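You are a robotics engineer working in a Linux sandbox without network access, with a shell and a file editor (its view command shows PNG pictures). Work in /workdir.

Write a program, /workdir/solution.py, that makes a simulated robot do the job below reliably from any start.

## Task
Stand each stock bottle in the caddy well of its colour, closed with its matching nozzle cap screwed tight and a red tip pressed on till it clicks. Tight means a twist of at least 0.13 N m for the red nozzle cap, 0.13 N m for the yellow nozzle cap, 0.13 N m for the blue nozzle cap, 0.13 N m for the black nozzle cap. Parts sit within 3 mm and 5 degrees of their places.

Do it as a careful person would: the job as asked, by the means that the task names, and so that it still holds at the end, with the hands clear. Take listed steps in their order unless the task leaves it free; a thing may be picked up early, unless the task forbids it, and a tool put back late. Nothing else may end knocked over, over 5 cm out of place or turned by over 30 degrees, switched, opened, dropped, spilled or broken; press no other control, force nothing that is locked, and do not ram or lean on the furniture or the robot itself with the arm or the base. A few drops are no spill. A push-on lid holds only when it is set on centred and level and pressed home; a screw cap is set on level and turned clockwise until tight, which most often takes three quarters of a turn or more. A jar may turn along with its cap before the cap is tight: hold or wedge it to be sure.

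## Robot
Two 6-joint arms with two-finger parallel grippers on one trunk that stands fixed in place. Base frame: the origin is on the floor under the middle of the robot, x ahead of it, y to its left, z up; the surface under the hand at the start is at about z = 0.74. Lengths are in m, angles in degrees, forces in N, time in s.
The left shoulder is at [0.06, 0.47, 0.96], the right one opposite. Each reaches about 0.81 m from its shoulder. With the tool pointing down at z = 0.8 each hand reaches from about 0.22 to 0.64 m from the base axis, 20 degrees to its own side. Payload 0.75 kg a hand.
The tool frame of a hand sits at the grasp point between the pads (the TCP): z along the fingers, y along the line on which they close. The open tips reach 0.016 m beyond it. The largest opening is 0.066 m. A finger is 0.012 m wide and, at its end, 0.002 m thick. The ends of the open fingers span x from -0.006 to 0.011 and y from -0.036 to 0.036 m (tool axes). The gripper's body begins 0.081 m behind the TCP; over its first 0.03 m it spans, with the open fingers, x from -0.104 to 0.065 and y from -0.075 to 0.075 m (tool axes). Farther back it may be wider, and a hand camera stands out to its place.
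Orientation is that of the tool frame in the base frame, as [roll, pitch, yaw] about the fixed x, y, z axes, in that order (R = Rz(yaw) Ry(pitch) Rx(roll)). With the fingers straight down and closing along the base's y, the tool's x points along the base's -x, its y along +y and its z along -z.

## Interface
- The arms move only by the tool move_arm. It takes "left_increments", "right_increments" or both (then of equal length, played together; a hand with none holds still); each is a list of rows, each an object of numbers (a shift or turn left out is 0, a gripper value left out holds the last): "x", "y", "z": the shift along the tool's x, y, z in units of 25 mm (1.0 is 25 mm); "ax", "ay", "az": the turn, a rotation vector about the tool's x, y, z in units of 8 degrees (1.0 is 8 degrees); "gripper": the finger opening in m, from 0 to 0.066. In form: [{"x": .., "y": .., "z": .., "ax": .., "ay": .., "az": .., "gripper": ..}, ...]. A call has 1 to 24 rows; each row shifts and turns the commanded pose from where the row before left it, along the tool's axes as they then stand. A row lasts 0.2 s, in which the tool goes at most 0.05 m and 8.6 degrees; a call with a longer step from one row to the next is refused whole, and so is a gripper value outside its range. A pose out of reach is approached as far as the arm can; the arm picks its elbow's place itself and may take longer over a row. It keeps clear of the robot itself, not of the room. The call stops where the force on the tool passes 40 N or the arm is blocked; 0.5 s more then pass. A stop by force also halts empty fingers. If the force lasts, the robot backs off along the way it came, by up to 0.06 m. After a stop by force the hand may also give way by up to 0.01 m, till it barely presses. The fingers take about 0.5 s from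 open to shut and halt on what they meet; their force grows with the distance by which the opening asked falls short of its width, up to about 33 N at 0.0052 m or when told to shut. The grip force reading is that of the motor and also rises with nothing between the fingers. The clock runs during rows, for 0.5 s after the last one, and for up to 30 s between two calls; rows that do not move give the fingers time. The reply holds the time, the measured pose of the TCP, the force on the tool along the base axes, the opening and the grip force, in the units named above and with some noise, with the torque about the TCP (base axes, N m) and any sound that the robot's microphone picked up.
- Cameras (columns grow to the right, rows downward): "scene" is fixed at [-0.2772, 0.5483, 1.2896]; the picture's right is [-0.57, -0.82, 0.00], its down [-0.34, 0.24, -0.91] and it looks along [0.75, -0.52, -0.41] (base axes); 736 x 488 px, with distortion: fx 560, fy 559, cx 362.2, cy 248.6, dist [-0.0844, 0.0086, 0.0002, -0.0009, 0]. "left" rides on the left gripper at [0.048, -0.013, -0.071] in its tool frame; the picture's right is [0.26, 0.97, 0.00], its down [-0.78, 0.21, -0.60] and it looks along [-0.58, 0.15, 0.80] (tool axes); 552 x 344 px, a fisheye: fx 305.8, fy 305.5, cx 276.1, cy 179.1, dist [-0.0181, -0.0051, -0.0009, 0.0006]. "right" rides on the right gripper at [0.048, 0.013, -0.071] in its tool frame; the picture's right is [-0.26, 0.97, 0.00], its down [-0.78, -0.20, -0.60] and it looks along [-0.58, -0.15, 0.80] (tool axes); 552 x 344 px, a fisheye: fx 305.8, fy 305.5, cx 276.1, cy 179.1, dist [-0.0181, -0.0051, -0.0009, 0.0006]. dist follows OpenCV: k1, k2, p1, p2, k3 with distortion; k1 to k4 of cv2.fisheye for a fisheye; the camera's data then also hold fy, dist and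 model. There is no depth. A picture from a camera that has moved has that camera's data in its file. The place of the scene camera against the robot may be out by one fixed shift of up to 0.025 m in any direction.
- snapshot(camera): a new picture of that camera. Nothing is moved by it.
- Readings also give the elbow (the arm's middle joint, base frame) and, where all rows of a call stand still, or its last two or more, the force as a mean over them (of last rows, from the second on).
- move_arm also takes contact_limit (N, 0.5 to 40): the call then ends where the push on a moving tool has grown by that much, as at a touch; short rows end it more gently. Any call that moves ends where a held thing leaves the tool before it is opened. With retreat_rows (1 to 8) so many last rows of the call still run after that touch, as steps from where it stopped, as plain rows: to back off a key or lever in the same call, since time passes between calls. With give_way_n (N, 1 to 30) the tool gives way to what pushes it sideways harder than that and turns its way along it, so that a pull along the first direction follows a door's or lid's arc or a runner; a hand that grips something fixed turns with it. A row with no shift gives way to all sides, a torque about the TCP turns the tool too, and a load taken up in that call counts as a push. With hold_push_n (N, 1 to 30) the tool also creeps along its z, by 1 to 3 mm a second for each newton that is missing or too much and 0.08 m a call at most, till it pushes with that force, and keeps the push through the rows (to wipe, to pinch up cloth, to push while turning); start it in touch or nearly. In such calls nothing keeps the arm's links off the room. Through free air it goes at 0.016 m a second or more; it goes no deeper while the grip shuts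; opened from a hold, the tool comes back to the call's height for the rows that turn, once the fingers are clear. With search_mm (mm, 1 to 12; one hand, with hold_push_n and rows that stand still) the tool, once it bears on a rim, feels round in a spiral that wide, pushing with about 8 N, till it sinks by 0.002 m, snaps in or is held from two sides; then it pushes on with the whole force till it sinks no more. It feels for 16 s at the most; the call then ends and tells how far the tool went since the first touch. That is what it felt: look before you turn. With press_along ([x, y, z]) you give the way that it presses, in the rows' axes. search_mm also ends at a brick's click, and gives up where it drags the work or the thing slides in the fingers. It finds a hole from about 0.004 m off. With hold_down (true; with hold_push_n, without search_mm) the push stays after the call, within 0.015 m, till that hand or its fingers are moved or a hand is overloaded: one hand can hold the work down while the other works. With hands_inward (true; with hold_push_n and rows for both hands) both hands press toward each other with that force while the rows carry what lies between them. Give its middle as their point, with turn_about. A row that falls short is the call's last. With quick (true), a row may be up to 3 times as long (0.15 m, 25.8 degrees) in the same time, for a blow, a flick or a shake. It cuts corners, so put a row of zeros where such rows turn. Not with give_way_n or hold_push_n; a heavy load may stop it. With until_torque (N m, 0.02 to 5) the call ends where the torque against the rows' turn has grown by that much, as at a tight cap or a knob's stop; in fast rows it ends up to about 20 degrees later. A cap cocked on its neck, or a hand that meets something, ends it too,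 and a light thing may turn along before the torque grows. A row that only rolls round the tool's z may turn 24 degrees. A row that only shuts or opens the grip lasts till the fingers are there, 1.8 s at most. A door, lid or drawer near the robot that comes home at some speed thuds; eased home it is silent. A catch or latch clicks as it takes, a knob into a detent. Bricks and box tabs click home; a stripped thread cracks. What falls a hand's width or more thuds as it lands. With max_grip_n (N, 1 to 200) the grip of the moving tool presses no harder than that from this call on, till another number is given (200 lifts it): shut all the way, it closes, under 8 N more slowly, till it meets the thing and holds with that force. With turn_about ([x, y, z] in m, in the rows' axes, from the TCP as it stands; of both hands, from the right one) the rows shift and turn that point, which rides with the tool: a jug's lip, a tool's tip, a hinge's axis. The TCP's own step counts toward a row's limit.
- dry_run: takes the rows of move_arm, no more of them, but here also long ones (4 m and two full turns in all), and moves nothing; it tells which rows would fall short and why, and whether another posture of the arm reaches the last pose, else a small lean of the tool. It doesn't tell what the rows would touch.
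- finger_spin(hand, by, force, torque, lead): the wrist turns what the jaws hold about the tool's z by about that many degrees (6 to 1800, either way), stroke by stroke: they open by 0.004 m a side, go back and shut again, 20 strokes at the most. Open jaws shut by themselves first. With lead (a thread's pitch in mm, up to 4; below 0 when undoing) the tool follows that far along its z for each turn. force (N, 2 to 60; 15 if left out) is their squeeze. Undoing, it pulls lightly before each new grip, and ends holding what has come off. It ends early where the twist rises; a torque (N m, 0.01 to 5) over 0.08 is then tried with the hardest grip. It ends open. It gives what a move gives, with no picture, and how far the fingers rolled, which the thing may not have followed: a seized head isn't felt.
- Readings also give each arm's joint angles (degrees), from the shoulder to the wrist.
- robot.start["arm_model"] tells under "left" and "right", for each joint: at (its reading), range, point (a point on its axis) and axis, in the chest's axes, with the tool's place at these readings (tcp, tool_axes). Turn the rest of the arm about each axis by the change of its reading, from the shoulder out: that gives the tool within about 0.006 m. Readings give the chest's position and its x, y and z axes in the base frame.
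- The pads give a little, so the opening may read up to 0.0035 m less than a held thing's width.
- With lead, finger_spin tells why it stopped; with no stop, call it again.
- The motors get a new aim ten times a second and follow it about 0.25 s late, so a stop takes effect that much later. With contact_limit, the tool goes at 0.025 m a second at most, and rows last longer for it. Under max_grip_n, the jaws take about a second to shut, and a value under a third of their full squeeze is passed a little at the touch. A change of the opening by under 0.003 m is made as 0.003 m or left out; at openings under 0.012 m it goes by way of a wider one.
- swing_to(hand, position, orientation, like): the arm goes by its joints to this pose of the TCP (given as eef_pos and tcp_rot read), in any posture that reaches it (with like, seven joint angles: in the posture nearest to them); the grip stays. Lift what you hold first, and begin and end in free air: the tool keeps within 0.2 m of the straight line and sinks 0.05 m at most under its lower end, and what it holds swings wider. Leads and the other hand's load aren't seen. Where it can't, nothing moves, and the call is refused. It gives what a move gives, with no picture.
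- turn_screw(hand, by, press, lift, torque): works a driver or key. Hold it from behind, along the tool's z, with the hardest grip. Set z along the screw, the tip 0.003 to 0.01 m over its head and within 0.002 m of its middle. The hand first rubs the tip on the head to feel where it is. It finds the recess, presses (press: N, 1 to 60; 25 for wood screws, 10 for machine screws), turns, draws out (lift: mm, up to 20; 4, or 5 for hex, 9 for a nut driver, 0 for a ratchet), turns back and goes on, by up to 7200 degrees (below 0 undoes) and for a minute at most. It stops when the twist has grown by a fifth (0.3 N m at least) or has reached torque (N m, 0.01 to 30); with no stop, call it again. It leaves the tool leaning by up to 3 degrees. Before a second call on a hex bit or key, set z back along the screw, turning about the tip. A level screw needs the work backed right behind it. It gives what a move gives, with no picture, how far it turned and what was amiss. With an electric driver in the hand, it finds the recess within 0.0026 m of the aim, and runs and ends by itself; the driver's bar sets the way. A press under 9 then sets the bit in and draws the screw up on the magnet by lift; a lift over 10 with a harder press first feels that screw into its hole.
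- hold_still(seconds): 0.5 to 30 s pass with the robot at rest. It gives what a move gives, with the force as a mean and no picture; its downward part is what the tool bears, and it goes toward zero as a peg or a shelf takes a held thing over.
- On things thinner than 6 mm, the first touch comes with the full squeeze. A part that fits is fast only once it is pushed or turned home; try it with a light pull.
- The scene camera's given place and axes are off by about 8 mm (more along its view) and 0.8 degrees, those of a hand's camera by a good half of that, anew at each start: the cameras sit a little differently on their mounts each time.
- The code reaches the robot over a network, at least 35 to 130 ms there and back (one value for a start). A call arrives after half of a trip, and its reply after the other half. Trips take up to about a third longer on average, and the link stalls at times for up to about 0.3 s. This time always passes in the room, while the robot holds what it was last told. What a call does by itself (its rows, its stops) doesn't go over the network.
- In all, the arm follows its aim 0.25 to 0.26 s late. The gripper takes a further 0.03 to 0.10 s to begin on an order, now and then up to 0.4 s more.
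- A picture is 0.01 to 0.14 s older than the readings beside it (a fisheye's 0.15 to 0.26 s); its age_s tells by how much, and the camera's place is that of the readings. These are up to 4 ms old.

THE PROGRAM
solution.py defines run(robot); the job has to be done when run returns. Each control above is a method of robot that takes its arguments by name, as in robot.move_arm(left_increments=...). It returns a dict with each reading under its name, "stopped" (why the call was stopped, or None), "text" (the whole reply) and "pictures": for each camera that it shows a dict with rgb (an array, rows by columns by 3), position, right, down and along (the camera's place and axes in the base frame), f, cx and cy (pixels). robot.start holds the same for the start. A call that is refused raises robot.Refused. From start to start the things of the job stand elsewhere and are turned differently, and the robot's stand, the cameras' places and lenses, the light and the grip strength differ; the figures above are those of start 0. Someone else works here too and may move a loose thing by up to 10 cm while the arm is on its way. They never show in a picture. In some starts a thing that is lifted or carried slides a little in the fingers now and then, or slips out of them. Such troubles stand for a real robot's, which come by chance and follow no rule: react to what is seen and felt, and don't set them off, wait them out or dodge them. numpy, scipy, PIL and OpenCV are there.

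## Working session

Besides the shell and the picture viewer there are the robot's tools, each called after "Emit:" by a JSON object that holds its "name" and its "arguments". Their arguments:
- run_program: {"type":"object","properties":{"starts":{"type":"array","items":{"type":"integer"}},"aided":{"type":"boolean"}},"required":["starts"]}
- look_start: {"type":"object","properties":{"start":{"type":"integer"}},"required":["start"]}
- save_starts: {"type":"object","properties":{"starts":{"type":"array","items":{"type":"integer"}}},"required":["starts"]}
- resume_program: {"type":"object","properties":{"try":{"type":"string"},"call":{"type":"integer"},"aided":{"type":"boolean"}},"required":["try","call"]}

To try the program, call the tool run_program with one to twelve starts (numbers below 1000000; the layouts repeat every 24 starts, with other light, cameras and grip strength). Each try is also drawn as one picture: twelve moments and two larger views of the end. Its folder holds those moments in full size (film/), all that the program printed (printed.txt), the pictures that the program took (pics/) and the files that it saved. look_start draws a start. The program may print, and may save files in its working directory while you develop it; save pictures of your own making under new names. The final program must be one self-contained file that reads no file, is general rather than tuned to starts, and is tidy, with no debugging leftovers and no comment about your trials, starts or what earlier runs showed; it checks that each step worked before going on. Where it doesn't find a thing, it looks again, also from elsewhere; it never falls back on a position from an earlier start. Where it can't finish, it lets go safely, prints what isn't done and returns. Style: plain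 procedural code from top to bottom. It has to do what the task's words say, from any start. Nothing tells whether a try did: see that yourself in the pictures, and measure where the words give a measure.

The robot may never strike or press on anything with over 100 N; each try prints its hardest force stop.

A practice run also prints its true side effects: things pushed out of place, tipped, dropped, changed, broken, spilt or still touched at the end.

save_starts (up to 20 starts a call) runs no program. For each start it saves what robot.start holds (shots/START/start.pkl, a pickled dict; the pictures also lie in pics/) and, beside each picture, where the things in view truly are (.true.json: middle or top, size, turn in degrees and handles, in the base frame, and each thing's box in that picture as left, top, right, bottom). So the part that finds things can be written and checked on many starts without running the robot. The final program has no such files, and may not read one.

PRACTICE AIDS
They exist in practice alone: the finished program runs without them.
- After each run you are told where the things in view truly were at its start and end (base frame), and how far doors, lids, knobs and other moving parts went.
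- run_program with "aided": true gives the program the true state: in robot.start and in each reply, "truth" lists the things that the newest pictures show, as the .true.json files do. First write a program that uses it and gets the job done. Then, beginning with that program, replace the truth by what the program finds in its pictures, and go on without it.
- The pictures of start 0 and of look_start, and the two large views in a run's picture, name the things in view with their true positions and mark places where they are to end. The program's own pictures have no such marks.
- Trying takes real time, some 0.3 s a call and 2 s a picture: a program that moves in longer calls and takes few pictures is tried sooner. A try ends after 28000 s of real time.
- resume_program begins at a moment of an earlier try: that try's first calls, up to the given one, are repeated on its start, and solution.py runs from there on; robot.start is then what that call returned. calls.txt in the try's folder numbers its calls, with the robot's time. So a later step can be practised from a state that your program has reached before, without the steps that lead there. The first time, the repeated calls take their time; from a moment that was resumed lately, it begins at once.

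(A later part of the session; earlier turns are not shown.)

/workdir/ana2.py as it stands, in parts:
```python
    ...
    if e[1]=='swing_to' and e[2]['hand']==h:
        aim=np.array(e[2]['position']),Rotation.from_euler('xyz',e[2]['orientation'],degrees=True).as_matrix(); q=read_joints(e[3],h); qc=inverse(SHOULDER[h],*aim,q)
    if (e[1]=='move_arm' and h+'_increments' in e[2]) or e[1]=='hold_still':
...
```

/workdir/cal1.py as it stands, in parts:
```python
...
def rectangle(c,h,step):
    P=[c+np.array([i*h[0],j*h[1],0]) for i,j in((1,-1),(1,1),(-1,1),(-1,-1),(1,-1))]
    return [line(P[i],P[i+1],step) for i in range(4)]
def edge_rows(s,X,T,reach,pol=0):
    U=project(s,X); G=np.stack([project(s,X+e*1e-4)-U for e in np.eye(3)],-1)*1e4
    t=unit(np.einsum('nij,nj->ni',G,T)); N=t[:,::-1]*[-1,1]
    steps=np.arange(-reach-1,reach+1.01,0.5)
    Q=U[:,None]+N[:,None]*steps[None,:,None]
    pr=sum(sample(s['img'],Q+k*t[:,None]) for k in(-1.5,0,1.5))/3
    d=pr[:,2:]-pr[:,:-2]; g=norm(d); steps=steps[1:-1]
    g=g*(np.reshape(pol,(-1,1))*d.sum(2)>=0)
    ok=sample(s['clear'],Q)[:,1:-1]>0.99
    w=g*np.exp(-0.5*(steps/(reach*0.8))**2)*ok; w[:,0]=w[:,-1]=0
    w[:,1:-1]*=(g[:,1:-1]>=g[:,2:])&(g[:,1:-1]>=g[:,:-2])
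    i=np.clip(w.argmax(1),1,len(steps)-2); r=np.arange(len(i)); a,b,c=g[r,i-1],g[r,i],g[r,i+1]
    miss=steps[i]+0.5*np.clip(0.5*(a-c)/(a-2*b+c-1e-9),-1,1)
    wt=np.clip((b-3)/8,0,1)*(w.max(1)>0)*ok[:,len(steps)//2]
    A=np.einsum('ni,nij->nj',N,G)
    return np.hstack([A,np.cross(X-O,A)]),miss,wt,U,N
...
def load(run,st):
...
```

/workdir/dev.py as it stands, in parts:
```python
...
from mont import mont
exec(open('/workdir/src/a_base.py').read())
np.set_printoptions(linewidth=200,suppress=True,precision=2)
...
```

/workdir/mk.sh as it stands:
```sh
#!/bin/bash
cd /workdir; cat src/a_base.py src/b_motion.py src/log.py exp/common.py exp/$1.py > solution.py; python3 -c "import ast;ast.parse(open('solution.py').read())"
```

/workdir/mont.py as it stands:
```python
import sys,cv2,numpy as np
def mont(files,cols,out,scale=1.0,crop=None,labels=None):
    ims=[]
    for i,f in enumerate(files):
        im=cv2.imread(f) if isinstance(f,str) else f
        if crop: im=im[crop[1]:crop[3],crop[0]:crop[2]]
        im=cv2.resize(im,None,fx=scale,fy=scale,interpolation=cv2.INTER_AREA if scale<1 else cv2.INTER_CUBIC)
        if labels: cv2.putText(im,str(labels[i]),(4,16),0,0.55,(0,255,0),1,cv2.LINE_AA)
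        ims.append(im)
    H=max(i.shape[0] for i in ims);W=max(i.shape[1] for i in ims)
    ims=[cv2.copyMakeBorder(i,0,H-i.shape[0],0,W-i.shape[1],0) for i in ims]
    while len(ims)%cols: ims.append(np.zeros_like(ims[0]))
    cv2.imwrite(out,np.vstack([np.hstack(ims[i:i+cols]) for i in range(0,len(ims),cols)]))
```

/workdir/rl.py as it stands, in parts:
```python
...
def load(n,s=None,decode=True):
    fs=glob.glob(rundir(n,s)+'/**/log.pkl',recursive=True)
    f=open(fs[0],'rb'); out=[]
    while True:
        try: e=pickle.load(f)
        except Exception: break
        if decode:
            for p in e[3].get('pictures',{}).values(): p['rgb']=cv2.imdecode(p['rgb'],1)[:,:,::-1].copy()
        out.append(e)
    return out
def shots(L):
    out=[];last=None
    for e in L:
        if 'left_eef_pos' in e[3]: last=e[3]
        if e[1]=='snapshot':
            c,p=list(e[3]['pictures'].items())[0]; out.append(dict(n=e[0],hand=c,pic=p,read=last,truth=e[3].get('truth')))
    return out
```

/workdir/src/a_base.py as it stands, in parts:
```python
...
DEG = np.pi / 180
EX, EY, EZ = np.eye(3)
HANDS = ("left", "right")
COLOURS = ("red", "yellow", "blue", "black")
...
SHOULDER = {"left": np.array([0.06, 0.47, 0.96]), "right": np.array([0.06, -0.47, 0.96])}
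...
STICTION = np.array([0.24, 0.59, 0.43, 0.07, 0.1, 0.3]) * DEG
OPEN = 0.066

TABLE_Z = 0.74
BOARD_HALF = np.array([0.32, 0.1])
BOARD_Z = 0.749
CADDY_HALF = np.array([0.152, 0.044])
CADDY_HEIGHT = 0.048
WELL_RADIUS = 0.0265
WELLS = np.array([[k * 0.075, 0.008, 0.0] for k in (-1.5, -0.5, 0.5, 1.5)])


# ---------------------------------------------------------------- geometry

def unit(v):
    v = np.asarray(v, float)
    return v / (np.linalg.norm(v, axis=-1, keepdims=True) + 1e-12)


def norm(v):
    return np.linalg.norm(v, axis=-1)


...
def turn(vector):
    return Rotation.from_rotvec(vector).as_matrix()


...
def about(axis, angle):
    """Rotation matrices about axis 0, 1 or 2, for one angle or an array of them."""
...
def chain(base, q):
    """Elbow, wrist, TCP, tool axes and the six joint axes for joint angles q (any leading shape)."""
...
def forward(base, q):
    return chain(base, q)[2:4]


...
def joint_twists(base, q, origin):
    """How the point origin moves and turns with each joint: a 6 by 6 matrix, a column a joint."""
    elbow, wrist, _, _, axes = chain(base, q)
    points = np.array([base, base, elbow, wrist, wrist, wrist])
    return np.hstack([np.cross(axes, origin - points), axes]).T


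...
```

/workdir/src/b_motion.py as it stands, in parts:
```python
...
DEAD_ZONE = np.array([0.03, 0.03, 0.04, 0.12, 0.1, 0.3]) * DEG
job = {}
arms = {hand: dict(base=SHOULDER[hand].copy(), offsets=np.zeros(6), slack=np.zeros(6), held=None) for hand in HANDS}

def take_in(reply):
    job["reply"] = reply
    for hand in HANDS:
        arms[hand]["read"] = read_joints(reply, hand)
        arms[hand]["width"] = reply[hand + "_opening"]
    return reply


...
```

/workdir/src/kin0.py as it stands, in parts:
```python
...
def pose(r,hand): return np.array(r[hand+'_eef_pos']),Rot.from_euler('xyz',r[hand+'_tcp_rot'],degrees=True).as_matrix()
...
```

View /workdir/v/a.png

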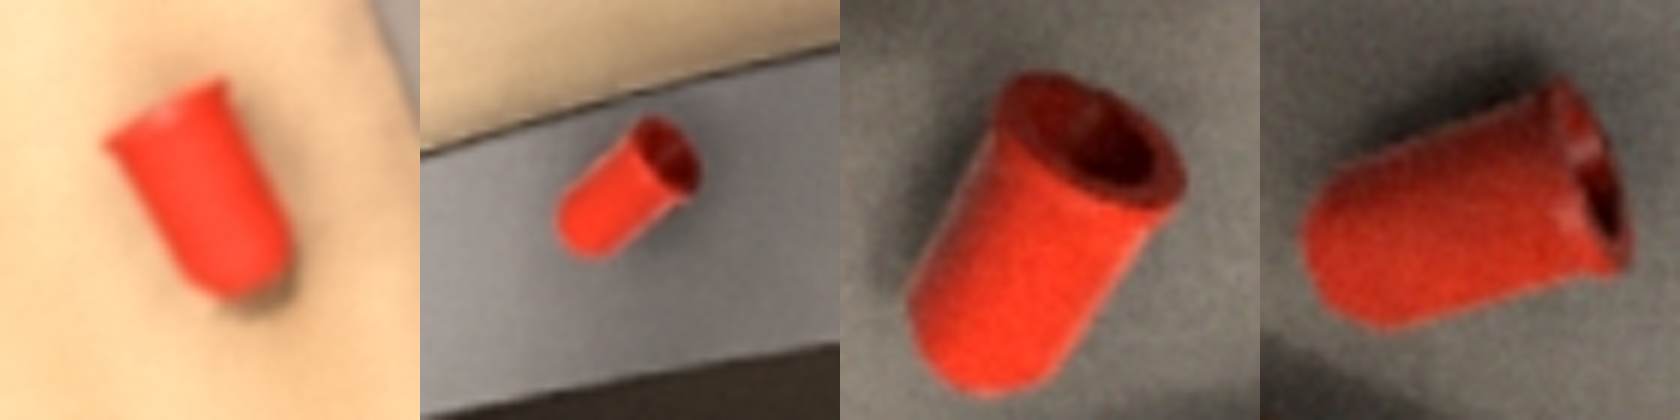

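```bash
cd /workdir
cat > src/c_camera.py <<'E'


# ---------------------------------------------------------------- pictures

def take_shot(hand):
    take_in(job["robot"].hold_still(seconds=0.5))
    return make_shot(hand, job["robot"].snapshot(camera=hand)["pictures"][hand])


def make_shot(hand, picture):
    p, R = forward(SHOULDER[hand], arms[hand]["read"])
    axes = np.array([picture["right"], picture["down"], picture["along"]], float).T
    shot = dict(hand=hand, reads={name: arms[name]["read"] for name in HANDS}, width=arms[hand]["width"],
                given=((picture["position"] - p) @ R, R.T @ axes), dist=np.array(picture["dist"], float),
                focus=np.array([picture["f"], picture["fy"]]), middle=np.array([picture["cx"], picture["cy"]]),
                image=cv2.GaussianBlur(np.asarray(picture["rgb"], np.float32), (0, 0), 0.7))
    place_camera(shot)
    return shot


def mount(shot):
    """The shot as seen from the tool's frame."""
    arm = arms[shot["hand"]]
    return dict(shot, at=shot["given"][0] + arm["mount"][:3], axes=turn(arm["mount"][3:]) @ shot["given"][1])


def place_camera(shot):
    arm, local = arms[shot["hand"]], mount(shot)
    p, R = shot["tool"] = forward(arm["base"], shot["reads"][shot["hand"]] + arm["offsets"])
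    shot["at"], shot["axes"] = p + R @ local["at"], R @ local["axes"]


def project(shot, points):
    seen = (points - shot["at"]) @ shot["axes"]
    off = np.hypot(seen[..., 0], seen[..., 1]) + 1e-12
    angle = np.arctan2(off, seen[..., 2])
    square, k = np.minimum(angle, 1.4) ** 2, shot["dist"]
    bent = angle * (1 + square * (k[0] + square * (k[1] + square * (k[2] + square * k[3]))))
    return shot["middle"] + shot["focus"] * seen[..., :2] * (bent / off)[..., None]


def pixel_slopes(shot, points):
    """Pixels of the points, and how they move with the points."""
    pixels = project(shot, points + np.vstack([np.zeros(3), np.eye(3) * 1e-4])[:, None])
    return pixels[0], np.moveaxis(pixels[1:] - pixels[0], 0, -1) * 1e4


def sample(image, pixels):
    """The image at the pixels, zero outside it."""
    count = pixels.size // 2
    flat = np.zeros((count // 256 + 1, 256, 2), np.float32)
    flat.reshape(-1, 2)[:count] = pixels.reshape(-1, 2)
    values = cv2.remap(image, flat, None, cv2.INTER_LINEAR)
    return values.reshape((-1,) + image.shape[2:])[:count].reshape(pixels.shape[:-1] + image.shape[2:])


def blot(mask, shot, corners, margin=2):
    """Takes the convex body with these corners out of the mask."""
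    points = (corners[:, None] + np.linspace(0, 1, 7)[:, None, None, None] * (corners - corners[:, None])).reshape(-1, 3) \
        if len(corners) <= 16 else corners
    points = points[unit(points - shot["at"]) @ shot["axes"][:, 2] > 0.1]
    if len(points) > 2:
        hull = cv2.convexHull(np.round(project(shot, points)).astype(np.int32))
        cv2.fillConvexPoly(mask, hull, 0)
        cv2.polylines(mask, [hull], True, 0, 2 * margin + 1)


def finger_points(points, side, width):
    return points * [1, side, 1] + [0, side * width / 2 + 0.0003, 0]


def clear_view(shot):
    """A mask of the pixels that neither the own fingers nor the other arm cover."""
    mask = np.ones(shot["image"].shape[:2], np.float32)
    local = mount(shot)
    for side in (1, -1):
        for near, far in ((0, 0.25), (0.25, 0.5), (0.5, 0.75), (0.75, 1.0)):
            slices = [FINGER_END + share * (FINGER_ROOT - FINGER_END) for share in (near, far)]
            blot(mask, local, finger_points(np.vstack(slices), side, shot["width"]), 3)
        blot(mask, local, finger_points(np.vstack([FINGER_ROOT, FINGER_HEEL]), side, shot["width"]), 3)
    other = other_hand(shot["hand"])
    centres, radii = arm_balls(other, shot["reads"][other] + arms[other]["offsets"], OPEN)
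    distance = norm(centres - shot["at"])
    ahead = (centres - shot["at"]) @ shot["axes"][:, 2] > 0.2 * distance
    for (u, v), size in zip(project(shot, centres[ahead]), ((radii + 0.006) / distance)[ahead]):
        cv2.circle(mask, (int(u), int(v)), int(1.15 * size * shot["focus"][0]), 0, -1)
    return mask


def ramp(value, low, high):
    return np.clip((value - low) / (high - low), 0, 1).astype(np.float32)


def colour_maps(shot):
    """For each colour, how much each pixel looks like it."""
    image = shot["image"] * arms[shot["hand"]]["balance"]
    red, green, blue = np.moveaxis(image, 2, 0) + 6
    light = image.max(2)
    redness, warmth = (red - np.maximum(green, blue)) / red, (red - blue) / red
    usual = np.percentile(light[shot["clear"] > 0], 75)
    return dict(red=ramp(redness, 0.36, 0.56),
                yellow=ramp((green - blue) / green, 0.42, 0.62) * ramp(redness, 0.48, 0.38),
                blue=ramp((blue - np.maximum(red, 0.85 * green)) / blue, 0.12, 0.32),
                black=ramp(light / usual, 0.5, 0.3) * ramp((light - image.min(2)) / (light + 20), 0.42, 0.28),
                wood=ramp(warmth, 0.08, 0.16) * ramp(redness, 0.55, 0.45),
                light=light / usual)


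def prepare(shot):
    place_camera(shot)
    shot["clear"] = clear_view(shot)
    shot["maps"] = colour_maps(shot)
    return shot


def line_points(a, b, spacing):
    count = max(2, int(norm(b - a) / spacing))
    return a + (np.arange(count)[:, None] + 0.5) / count * (b - a), np.tile(unit(b - a), (count, 1))


def ring_directions(count):
    angles = np.arange(count) * 2 * np.pi / count
    return np.stack([np.cos(angles), np.sin(angles), 0 * angles], 1)


def edge_misses(shot, points, along, outward, reach, origin, inside=None, clear=None, lenient=0.0):
    """Seeks the edge across each outline point, up to reach pixels off.

    The map inside is to fall across the edge, outward; lenient is the weight of an edge where it does not.
    Gives how the misses change as the outline shifts and turns about origin, the misses and their weights;
    a point that is hidden has the weight -1.
    """
    pixels, slopes = pixel_slopes(shot, points)
    tangent = unit(np.einsum("nij,nj->ni", slopes, along))
    normal = tangent[:, ::-1] * [-1, 1]
    across = np.einsum("ni,nij->nj", normal, slopes)
    sign = np.where(np.sum(across * outward, 1) < 0, -1, 1)[:, None]
    normal, across = normal * sign, across * sign
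    steps = np.arange(-reach - 2, reach + 2.01, 0.5)
    probes = pixels[:, None] + normal[:, None] * steps[:, None]
    profile = sample(shot["image"], probes + np.array([-1.2, 0, 1.2])[:, None, None, None] * tangent[:, None]).mean(0)
    strength = norm(profile[:, 2:] - profile[:, :-2])[:, 2:-2]
    free = sample(shot["clear"] if clear is None else clear, probes) > 0.99
    free = free[:, :-6] & free[:, 6:] & free[:, 3:-3]
    fits = np.ones(strength.shape)
    if inside is not None:
        values = sample(inside, probes)
        fits = np.maximum(ramp(values[:, :-6] - values[:, 6:], 0.0, 0.15), np.reshape(lenient, (-1, 1)))
    steps = steps[3:-3]
    merit = np.sqrt(strength) * fits * free * np.exp(-0.5 * (steps / reach) ** 2)
    merit[:, 1:-1] *= (strength[:, 1:-1] >= strength[:, 2:]) & (strength[:, 1:-1] >= strength[:, :-2])
    best, index = merit[:, 1:-1].argmax(1) + 1, np.arange(len(points))
    before, peak, after = (strength[index, best + k] for k in (-1, 0, 1))
    miss = steps[best] + 0.25 * np.clip((before - after) / (before - 2 * peak + after - 1e-9), -2, 2)
    weight = ramp(peak, 2, 8) * fits[index, best] * (merit[index, best] > 0)
    return np.hstack([across, np.cross(points - origin, across)]), miss, np.where(free[:, len(steps) // 2], weight, -1)


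def robust_step(J, miss, weight, spread, wanted, reach):
    """The change that best removes the misses, drawn toward wanted within spread; stray misses count little."""
    change = np.zeros(J.shape[1])
    for k in range(6):
        scale = max(0.6, reach * 0.7 * 0.65 ** k)
        weights = 0.3 * np.maximum(weight, 0) / (1 + ((miss - J @ change) / scale) ** 2) ** 2 / min(scale, 1.5) ** 2
        change = np.linalg.solve(J.T @ (J * weights[:, None]) + np.diag(spread ** -2.0), J.T @ (miss * weights) + wanted / spread ** 2)
    return change
E
cat > src/d_calib.py <<'E'


# ---------------------------------------------------------------- the fixtures, and the arms' own errors

def box_corners(pose, low, high):
    return pose[0] + np.array(list(itertools.product(*zip(low, high)))) @ pose[1].T


def caddy_corners():
    return box_corners(world["caddy"], [*-CADDY_HALF, -CADDY_HEIGHT], [*CADDY_HALF, 0])


def rectangle_outline(half):
    """Points, tangents and outward directions round a rectangle."""
    corners = np.array([[i * half[0], j * half[1], 0] for i, j in ((1, -1), (1, 1), (-1, 1), (-1, -1), (1, -1))])
    points, along = map(np.vstack, zip(*[line_points(a, b, 0.01) for a, b in zip(corners, corners[1:])]))
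    return points, along, np.cross(along, EZ)


def caddy_misses(shot, reach, origin, clear=None):
    p, R = world["caddy"]
    outward = np.tile(ring_directions(28), (4, 1))
    rims = np.repeat(WELLS, 28, 0) + WELL_RADIUS * outward, np.cross(EZ, outward), outward
    points, along, outward = (np.vstack(pair) @ R.T for pair in zip(rims, rectangle_outline(CADDY_HALF)))
    lenient = np.arange(len(points)) >= 4 * 28
    return edge_misses(shot, p + points, along, outward, reach, origin, -shot["maps"]["light"], clear, lenient)


def board_misses(shot, reach, origin):
    p, R = world["board"]
    points, along, outward = (part @ R.T for part in rectangle_outline(BOARD_HALF))
    clear = shot["clear"].copy()
    blot(clear, shot, caddy_corners(), 4)
    J, miss, weight = edge_misses(shot, p + points, along, outward, reach, origin, -shot["maps"]["light"], clear)
    return J, miss, weight * (np.sum((p + points - shot["at"]) * outward, 1) > 0)


def finger_misses(shot, reach):
    """The outline of the open fingers in a shot, against the shift and turn of the camera's mount."""
    local, parts = mount(shot), []
    for side in (1, -1):
        end, root = (finger_points(corners, side, shot["width"]) for corners in (FINGER_END, FINGER_ROOT))
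        for a, b, out in ((end[1], root[1], EX), (end[3], root[3], -EX), (end[0], end[3], EZ)):
            points, along = line_points(a, a + 0.85 * (b - a), 0.002)
            parts.append((points, along, np.tile(out, (len(points), 1))))
    clear = np.ones(shot["image"].shape[:2], np.float32)
    J, miss, weight = edge_misses(local, *map(np.vstack, zip(*parts)), reach, local["at"], -shot["image"].max(2) / 255, clear)
    return -J, miss, weight


def fingers_shot(shots):
    """The brightest of several shots for each pixel, which leaves only the fingers dark."""
    shot = dict(shots[0], image=np.max([shot["image"] for shot in shots], 0))
    arm = arms[shot["hand"]]
    for reach in (30, 24, 16, 10, 6, 3):
        arm["mount"] += robust_step(*finger_misses(shot, reach), ERROR_SPREAD[9:] * [1, 1, 1, 0.01, 0.01, 0.01], -arm["mount"], reach)
    return shot


def find_wells(shot, height):
    """Places where a dark round hole shows in wood at this height."""
    step = 0.002
    grid = np.stack(np.meshgrid(np.arange(0.24, 0.74, step), np.arange(-0.42, 0.36, step), [height], indexing="ij"), -1)[:, :, 0]
    pixels = project(shot, grid)
    light = cv2.GaussianBlur(np.log(sample(shot["maps"]["light"], pixels) + 0.05), (0, 0), 1)
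    wood = sample(shot["maps"]["wood"] * shot["clear"], pixels) > 0.5
    score = np.zeros(light.shape, np.float32)
    for direction in ring_directions(16)[:, :2]:
        outer, inner = (tuple(-np.round(direction * radius / step).astype(int)) for radius in (0.032, 0.021))
        rise = np.roll(light, outer, (0, 1)) - np.roll(light, inner, (0, 1))
        score += np.clip(rise / 0.25, -1, 1) * np.roll(wood, outer, (0, 1)) * np.roll(wood, inner, (0, 1)) / 16
    score = cv2.GaussianBlur(score, (0, 0), 2)
    return grid[(score == cv2.dilate(score, np.ones((25, 25)))) & (score > 0.55)]


def sight_caddy(shot):
    """The caddy as one shot shows it, told by its holes and colour marks: merit, pose, and which well is seen where."""
    holes = find_wells(shot, BOARD_Z + CADDY_HEIGHT)
    if len(holes) == 0:
        return 0, None, []
    R = about(2, np.arange(0, 360, 3) * DEG)
    p = holes[:, None, None] - np.einsum("aij,kj->kai", R, WELLS)

    def shown(name, places):
        pixels = project(shot, p[..., None, :] + np.einsum("aij,kj->aki", R, places))
        return (2 * sample(shot["maps"][name], pixels) - 1) * sample(shot["clear"], pixels)

    wells = p[..., None, :] + np.einsum("aij,kj->aki", R, WELLS)
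    gaps = norm(wells[..., None, :] - holes)
    merit = ramp(gaps.min(-1), 0.016, 0.004).sum(-1) + 0.3 * shown("wood", WELLS).sum(-1)
    for k in (0, 2):
        marks = WELLS[k] + MARK_OFFSET + np.array([[x, y, 0] for x in (-0.008, 0.008) for y in (-0.003, 0, 0.003)])
        merit = merit + shown(COLOURS[k], marks).max(-1)
    best = np.unravel_index(merit.argmax(), merit.shape)
    seen = [(k, project(shot, holes[gap.argmin()])) for k, gap in enumerate(gaps[best]) if gap.min() < 0.014]
    return merit[best], (p[best], R[best[2]]), seen


def table_grid(step, height):
    return np.stack(np.meshgrid(np.arange(0.18, 0.86, step), np.arange(-0.62, 0.62, step), [height], indexing="ij"), -1)[:, :, 0]


def find_board(shots):
    """The grey board is where the wood of the table ends all round."""
    step = 0.004
    grid, votes, counts = table_grid(step, BOARD_Z), 0, 0.5
    for shot in shots:
        clear, pixels = shot["clear"].copy(), project(shot, grid)
        blot(clear, shot, caddy_corners())
        votes = votes + sample((2 * shot["maps"]["wood"] - 1) * clear, pixels)
        counts = counts + sample(clear, pixels)
    offsets = np.stack(np.meshgrid(*[np.arange(-90, 91) * step] * 2, indexing="ij"), -1)
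    found = []
    for yaw in np.arange(-110, -69, 2) * DEG:
        beyond = (np.abs(offsets @ about(2, yaw)[:2, :2]) - BOARD_HALF).max(-1)
        score = cv2.filter2D(np.float32(votes / counts), -1, np.float32(np.sign(beyond) * (np.abs(beyond) < 0.025)), borderType=cv2.BORDER_CONSTANT)
        found.append((score.max(), grid.reshape(-1, 3)[score.argmax()], about(2, yaw)))
    return max(found, key=lambda entry: entry[0])[1:]


def camera_twists(shot, origin):
    """How the camera shifts and turns about origin with each of its arm's 15 errors."""
    arm, R = arms[shot["hand"]], shot["tool"][1]
    twists = np.zeros((6, 15))
    twists[:, :6] = joint_twists(arm["base"], shot["reads"][shot["hand"]] + arm["offsets"], origin)
    twists[:3, 6:9], twists[:3, 9:12] = np.eye(3), R
    twists[:3, 12:], twists[3:, 12:] = np.cross(R.T, origin - shot["at"]).T, R
    return twists


def shifted(pose, change, origin):
    R = turn(change[3:])
    return origin + R @ (pose[0] - origin) + change[:3], R @ pose[1]


def adjust(shots, sightings, fingers, reach):
    """One step that fits the errors of both arms and the poses of caddy and board to what the shots show."""
    origin, blocks = world["caddy"][0], []

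    def add(hand, arm_part, miss, weight, column=0, own=0):
        J = np.zeros((len(miss), 42))
        J[:, column:column + 6] = own
        J[:, 15 * HANDS.index(hand):][:, :15] = arm_part
        blocks.append((J, miss, weight))

    for shot, column, (J, miss, weight) in sightings(origin):
        add(shot["hand"], -J @ camera_twists(shot, origin), miss, weight, column, J)
    for shot in fingers:
        J, miss, weight = finger_misses(shot, 3)
        add(shot["hand"], np.hstack([np.zeros((len(J), 9)), J]), miss, weight)
    errors = [np.r_[arms[hand]["offsets"], arms[hand]["base"] - SHOULDER[hand], arms[hand]["mount"]] for hand in HANDS]
    level = np.r_[0, 0, BOARD_Z + CADDY_HEIGHT - origin[2], np.cross(world["caddy"][1][:, 2], EZ)]
    spread = np.r_[ERROR_SPREAD, ERROR_SPREAD, 0.05, 0.05, 0.003, 0.05, 0.05, 0.1, 0.05, 0.05, 1e-6, 1e-6, 1e-6, 0.1]
    change = robust_step(*map(np.concatenate, zip(*blocks)), spread, np.r_[-errors[0], -errors[1], level, np.zeros(6)], reach)
    for hand, error in zip(HANDS, errors + change[:30].reshape(2, 15)):
        arms[hand].update(offsets=error[:6], base=SHOULDER[hand] + error[6:9], mount=error[9:])
    world["caddy"] = shifted(world["caddy"], change[30:36], origin)
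    if "board" in world:
        world["board"] = shifted(world["board"], change[36:], origin)
    for shot in shots:
        place_camera(shot)


def well_misses(shot, seen, origin):
    p, R = world["caddy"]
    points = p + WELLS[[k for k, _ in seen]] @ R.T
    pixels, slopes = pixel_slopes(shot, points)
    J = np.concatenate([slopes, np.cross((points - origin)[:, None], slopes)], -1)
    return J.reshape(-1, 6), (np.array([pixel for _, pixel in seen]) - pixels).ravel(), np.ones(2 * len(seen))


def balance_colours(shots):
    """Sets each camera's gains so that the board looks grey."""
    p, R = world["board"]
    points = p + (np.random.default_rng(0).uniform(-0.9, 0.9, (400, 3)) * [*BOARD_HALF, 0]) @ R.T
    for hand in HANDS:
        seen = []
        for shot in shots:
            clear, pixels = shot["clear"].copy(), project(shot, points)
            blot(clear, shot, caddy_corners())
            if shot["hand"] == hand:
                seen.append(sample(shot["image"], pixels)[sample(clear, pixels) > 0.99])
        seen = np.vstack(seen) + 1
        arms[hand]["balance"] = np.float32(1 / np.median(seen / seen[:, 1:2], 0))


def calibrate(shots):
    """Finds caddy and board, and from them the errors of the arms' readings. Tells whether the shots then agree."""
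    fingers = [fingers_shot([shot for shot in shots if shot["hand"] == hand]) for hand in HANDS]
    sighted = [(shot, *sight_caddy(prepare(shot))) for shot in shots]
    sighted = [entry for entry in sighted if entry[1] > 2.4]
    if min(sum(entry[0]["hand"] == hand for entry in sighted) for hand in HANDS) < 2:
        return False
    world["caddy"] = max(sighted, key=lambda entry: entry[1])[2]
    for reach in (60, 30, 12, 5):
        adjust(shots, lambda origin: [(shot, 30, well_misses(shot, seen, origin)) for shot, _, _, seen in sighted], fingers, reach)
    world["board"] = find_board(shots)
    balance_colours(shots)
    world["board"] = find_board([prepare(shot) for shot in shots])
    for reach in (10, 8, 6, 4, 3, 2, 2):
        adjust(shots, lambda origin: [(shot, column, misses(shot, reach, origin)) for shot in shots
                                      for column, misses in ((30, caddy_misses), (36, board_misses))], fingers, reach)
    agreement = []
    for hand in HANDS:
        _, miss, weight = map(np.concatenate, zip(*[caddy_misses(shot, 3, shot["at"]) for shot in shots if shot["hand"] == hand]))
        agreement.append(np.mean(np.abs(miss[weight > 0.5]) < 0.8))
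    job["agreement"] = agreement
    return min(agreement) > 0.6
E
python3 - <<'E'
s=open('src/a_base.py').read()
s=s.replace("OPEN = 0.066\n","""OPEN = 0.066
# How far off the six joint readings, the shoulder's place and the shift and turn of the camera's mount may be.
ERROR_SPREAD = np.r_[np.array([0.8, 0.5, 0.5, 2.5, 1.5, 2.5]) * DEG, [0.002] * 3, 0.003, 0.003, 0.005, [0.4 * DEG] * 3]

# Cross sections of a finger: along the tool's x, outward from the gap, along the tool's z.
FINGER_END = np.array([[8.3, 0, 15.7], [8.3, 1.65, 15.7], [-1.6, 1.65, 15.7], [-1.6, 0, 15.7]]) / 1000
FINGER_ROOT = np.array([[22, 5.5, -40], [19.2, 26.7, -40], [-12.5, 26.7, -40], [-21.5, 5.5, -40]]) / 1000
FINGER_HEEL = np.array([[33, 6, -52], [31, 42, -52], [-26, 42, -80], [-30, 6, -70], [30, 42, -68]]) / 1000
""")
s+='''

def other_hand(hand):
    return HANDS[1 - HANDS.index(hand)]
'''
s=s.replace("\n\n# ---------------------------------------------------------------- geometry","MARK_OFFSET = np.array([0.0, -0.04, 0.0])\n\n\n# ---------------------------------------------------------------- geometry").replace("1.5)])\n","1.5)])\n",1)
open('src/a_base.py','w').write(s)
s=open('src/b_motion.py').read()
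s=s.replace('arms = {hand: dict(base=SHOULDER[hand].copy(), offsets=np.zeros(6), slack=np.zeros(6), held=None) for hand in HANDS}','''world = {}
arms = {hand: dict(base=SHOULDER[hand], offsets=np.zeros(6), mount=np.zeros(6), balance=np.float32([0.95, 1, 1.08]),
                   slack=np.zeros(6), held=None) for hand in HANDS}''')
s+='''

def hand_balls(width):
    """Balls that fill the hand, in the tool's frame: rows of centre and radius."""
    balls = [[0.049, y, -0.074, 0.017] for y in (-0.013, 0.013)] + [[0.04, 0, -0.092, 0.018]]
    balls += [[x, y, -0.092, 0.016] for x in (-0.016, 0.02) for y in (-0.06, -0.03, 0, 0.03, 0.06)]
    balls += [[-0.085, y, -0.12, 0.027] for y in (-0.008, 0.008)] + [[-0.05, 0, -0.125, 0.028]]
    balls += [[0, 0, -0.122, 0.034], [0, 0, -0.16, 0.034], [0, 0, -0.2, 0.036]]
    for side in (1, -1):
        for x, out, z, radius in FINGER_BALLS:
            balls.append([x, side * (width / 2 + out), z, radius])
    return np.array(balls)


def arm_balls(hand, q, width):
    """Centres and radii of balls that fill hand, forearm and upper arm."""
    base = arms[hand]["base"]
    elbow, wrist, p, R, _ = chain(base, q)
    balls = hand_balls(width)
    limbs = [wrist + share * (elbow - wrist) for share in np.linspace(0.15, 1, 7)] + [base + share * (elbow - base) for share in (0.2, 0.4, 0.6, 0.8)]
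    centres = np.concatenate([p[..., None, :] + balls[:, :3] @ np.swapaxes(R, -1, -2), np.stack(limbs, -2)], -2)
    return centres, np.r_[balls[:, 3], [0.036] * 6, [0.05] * 5]
'''
s=s.replace("job = {}","""FINGER_BALLS = np.array([[-0.6, 0.8, 14.7, 1], [7.3, 0.8, 14.7, 1], [-0.8, 2.8, 8, 2.4], [7.5, 2.8, 8, 2.4], [-2.5, 5, 0, 3.8], [9, 5, 0, 3.8],
                         [-4, 7.5, -10, 5.5], [10.5, 7.5, -10, 5.5], [-6, 11, -22, 8], [12.5, 11, -22, 8],
                         [-8, 16, -38, 12], [15, 16, -38, 12], [-10, 22, -60, 18], [15, 22, -60, 18]]) / 1000
job = {}""")
open('src/b_motion.py','w').write(s)
E
cat > off.py <<'E'
import pickle,sys,rl,time,glob
from mont import mont
for f in sorted(glob.glob('/workdir/src/[a-g]_*.py')): exec(compile(open(f).read(),f,'exec'))
np.set_printoptions(linewidth=200,suppress=True,precision=2)
def reset():
    world.clear(); job.clear()
    for h in HANDS: arms[h].update(base=SHOULDER[h],offsets=np.zeros(6),mount=np.zeros(6),balance=np.float32([0.95,1,1.08]),held=None)
def loadshots(run,st):
    L=rl.load(run,st); out=[]
    for e in rl.shots(L):
        if e['hand']=='scene': continue
        take_in(e['read']); s=make_shot(e['hand'],e['pic']); s['n']=e['n']; s['truth']=e['truth']; out.append(s)
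    return L,out
def bgr(s): return np.clip(s['image'],0,255).astype(np.uint8)[:,:,::-1].copy()
def dots(im,s,X,col=(0,255,0)):
    for u in project(s,np.reshape(X,(-1,3))):
        if np.abs(u).max()<2000: cv2.circle(im,tuple(np.round(u*16).astype(int).tolist()),14,col,-1,cv2.LINE_AA,4)
E
cat > t2.py <<'E'
from off import *
L,S=loadshots(7,53); S=[s for s in S if s['width']>.06]
W=pickle.load(open('/tmp/cal53.pkl','rb'))[0]
for h in HANDS: arms[h].update(offsets=W[h][:6],base=SHOULDER[h]+W[h][12:15],mount=W[h][6:12].copy())
for s in S: prepare(s)
p,R=W['caddy']; xs=np.arange(-.17,.17,.0004); ys=np.arange(.06,-.06,-.0004); X=p+np.stack(np.broadcast_arrays(xs[None],ys[:,None],0),-1)@R.T
acc=[np.where(sample(s['clear'],project(s,X))[...,None]>.99,sample(s['image'],project(s,X)),np.nan) for s in S]
im=np.nan_to_num(np.nanmedian(acc,0)).astype(np.uint8)[:,:,::-1].copy(); im[::25,::4]=0; im[::4,::25]=0
ims=[]
for k in (0,6,12,18):
    s=S[k]; a=bgr(s); a[s['clear']<1,1]+=40; ims.append(a)
    m=s['maps']; ims.append((255*np.clip(m['red'][...,None]*[0,0,1]+m['yellow'][...,None]*[0,1,1]+m['blue'][...,None]*[1,0,0]+m['black'][...,None]*[0,.5,0]+m['wood'][...,None]*.25,0,1)).astype(np.uint8))
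mont(ims,4,'v/b.png',.75); b=cv2.imread('v/b.png'); cv2.imwrite('v/a.png',np.vstack([b,cv2.copyMakeBorder(im,0,0,0,b.shape[1]-im.shape[1],0)]))
E
python3 t2.py 2>&1 | tail -3
```

```text
(no output)
```

View /workdir/v/a.png

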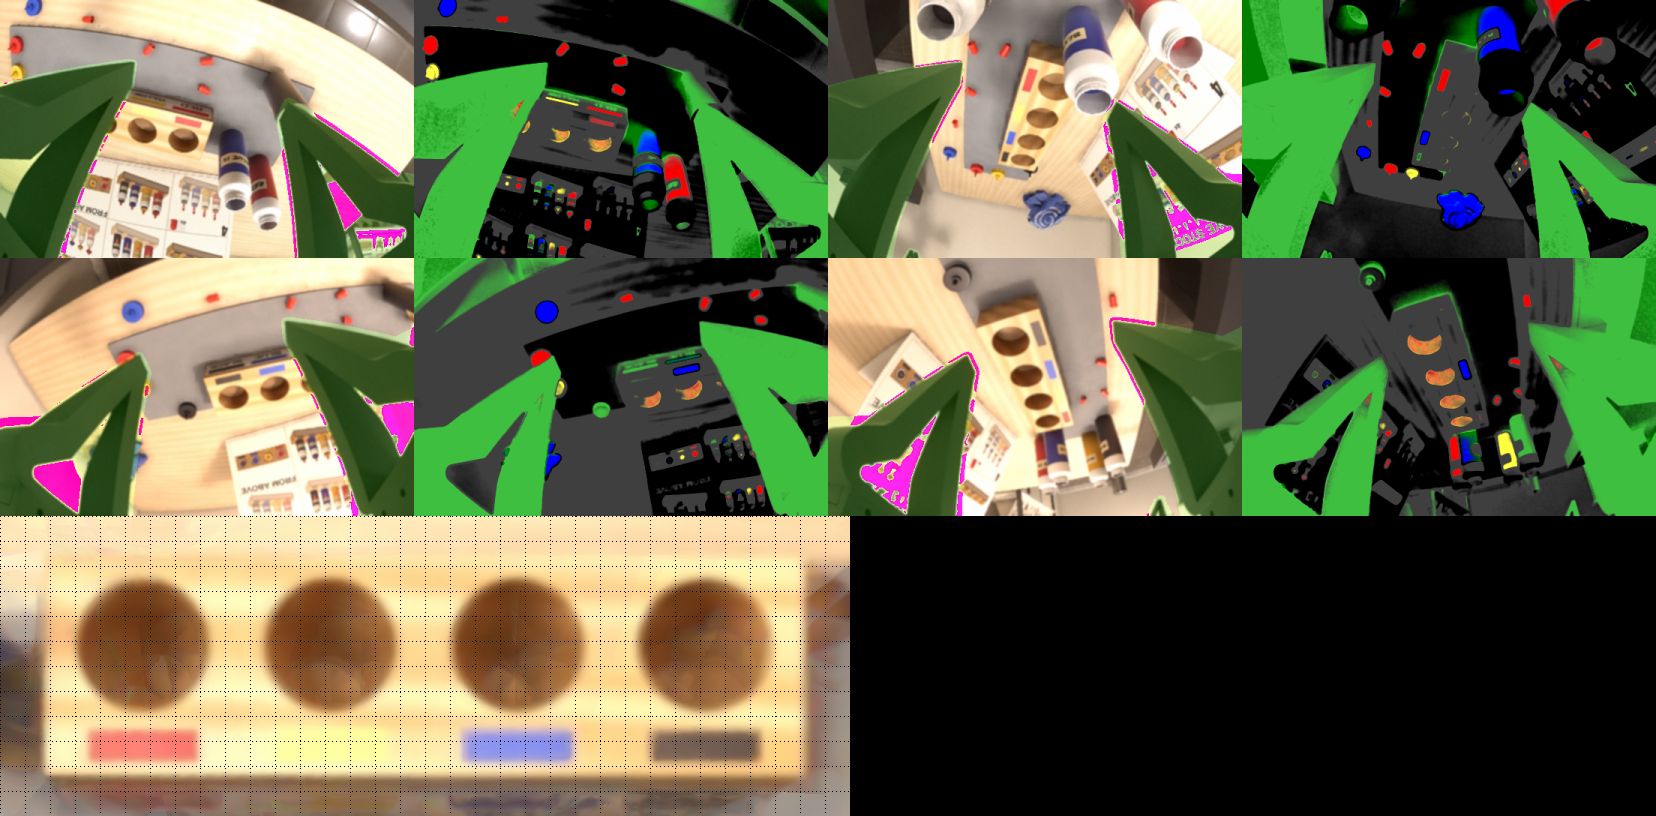

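```bash
cd /workdir && ls && wc -l src/*.py exp/*.py
```

```text
ana1.py
ana2.py
cal1.py
cal2.py
cal3.py
cam0.py
carve.py
dev.py
exp
fing.py
fit1.py
mk.sh
mont.py
off.py
pics
rl.py
runs
sh.py
shots
solution.py
src
start0
study1.pkl
study1.py
study2.py
t1.py
t2.py
truth.py
v
  174 src/a_base.py
  122 src/b_motion.py
  166 src/c_camera.py
  208 src/d_calib.py
   44 src/kin0.py
   13 src/log.py
  160 src/old_a_base.py
   32 exp/common.py
   25 exp/e1.py
   20 exp/e2.py
   32 exp/e3.py
   10 exp/e4.py
   29 exp/e5.py
   27 exp/e6.py
   13 exp/e7.py
 1075 total
```

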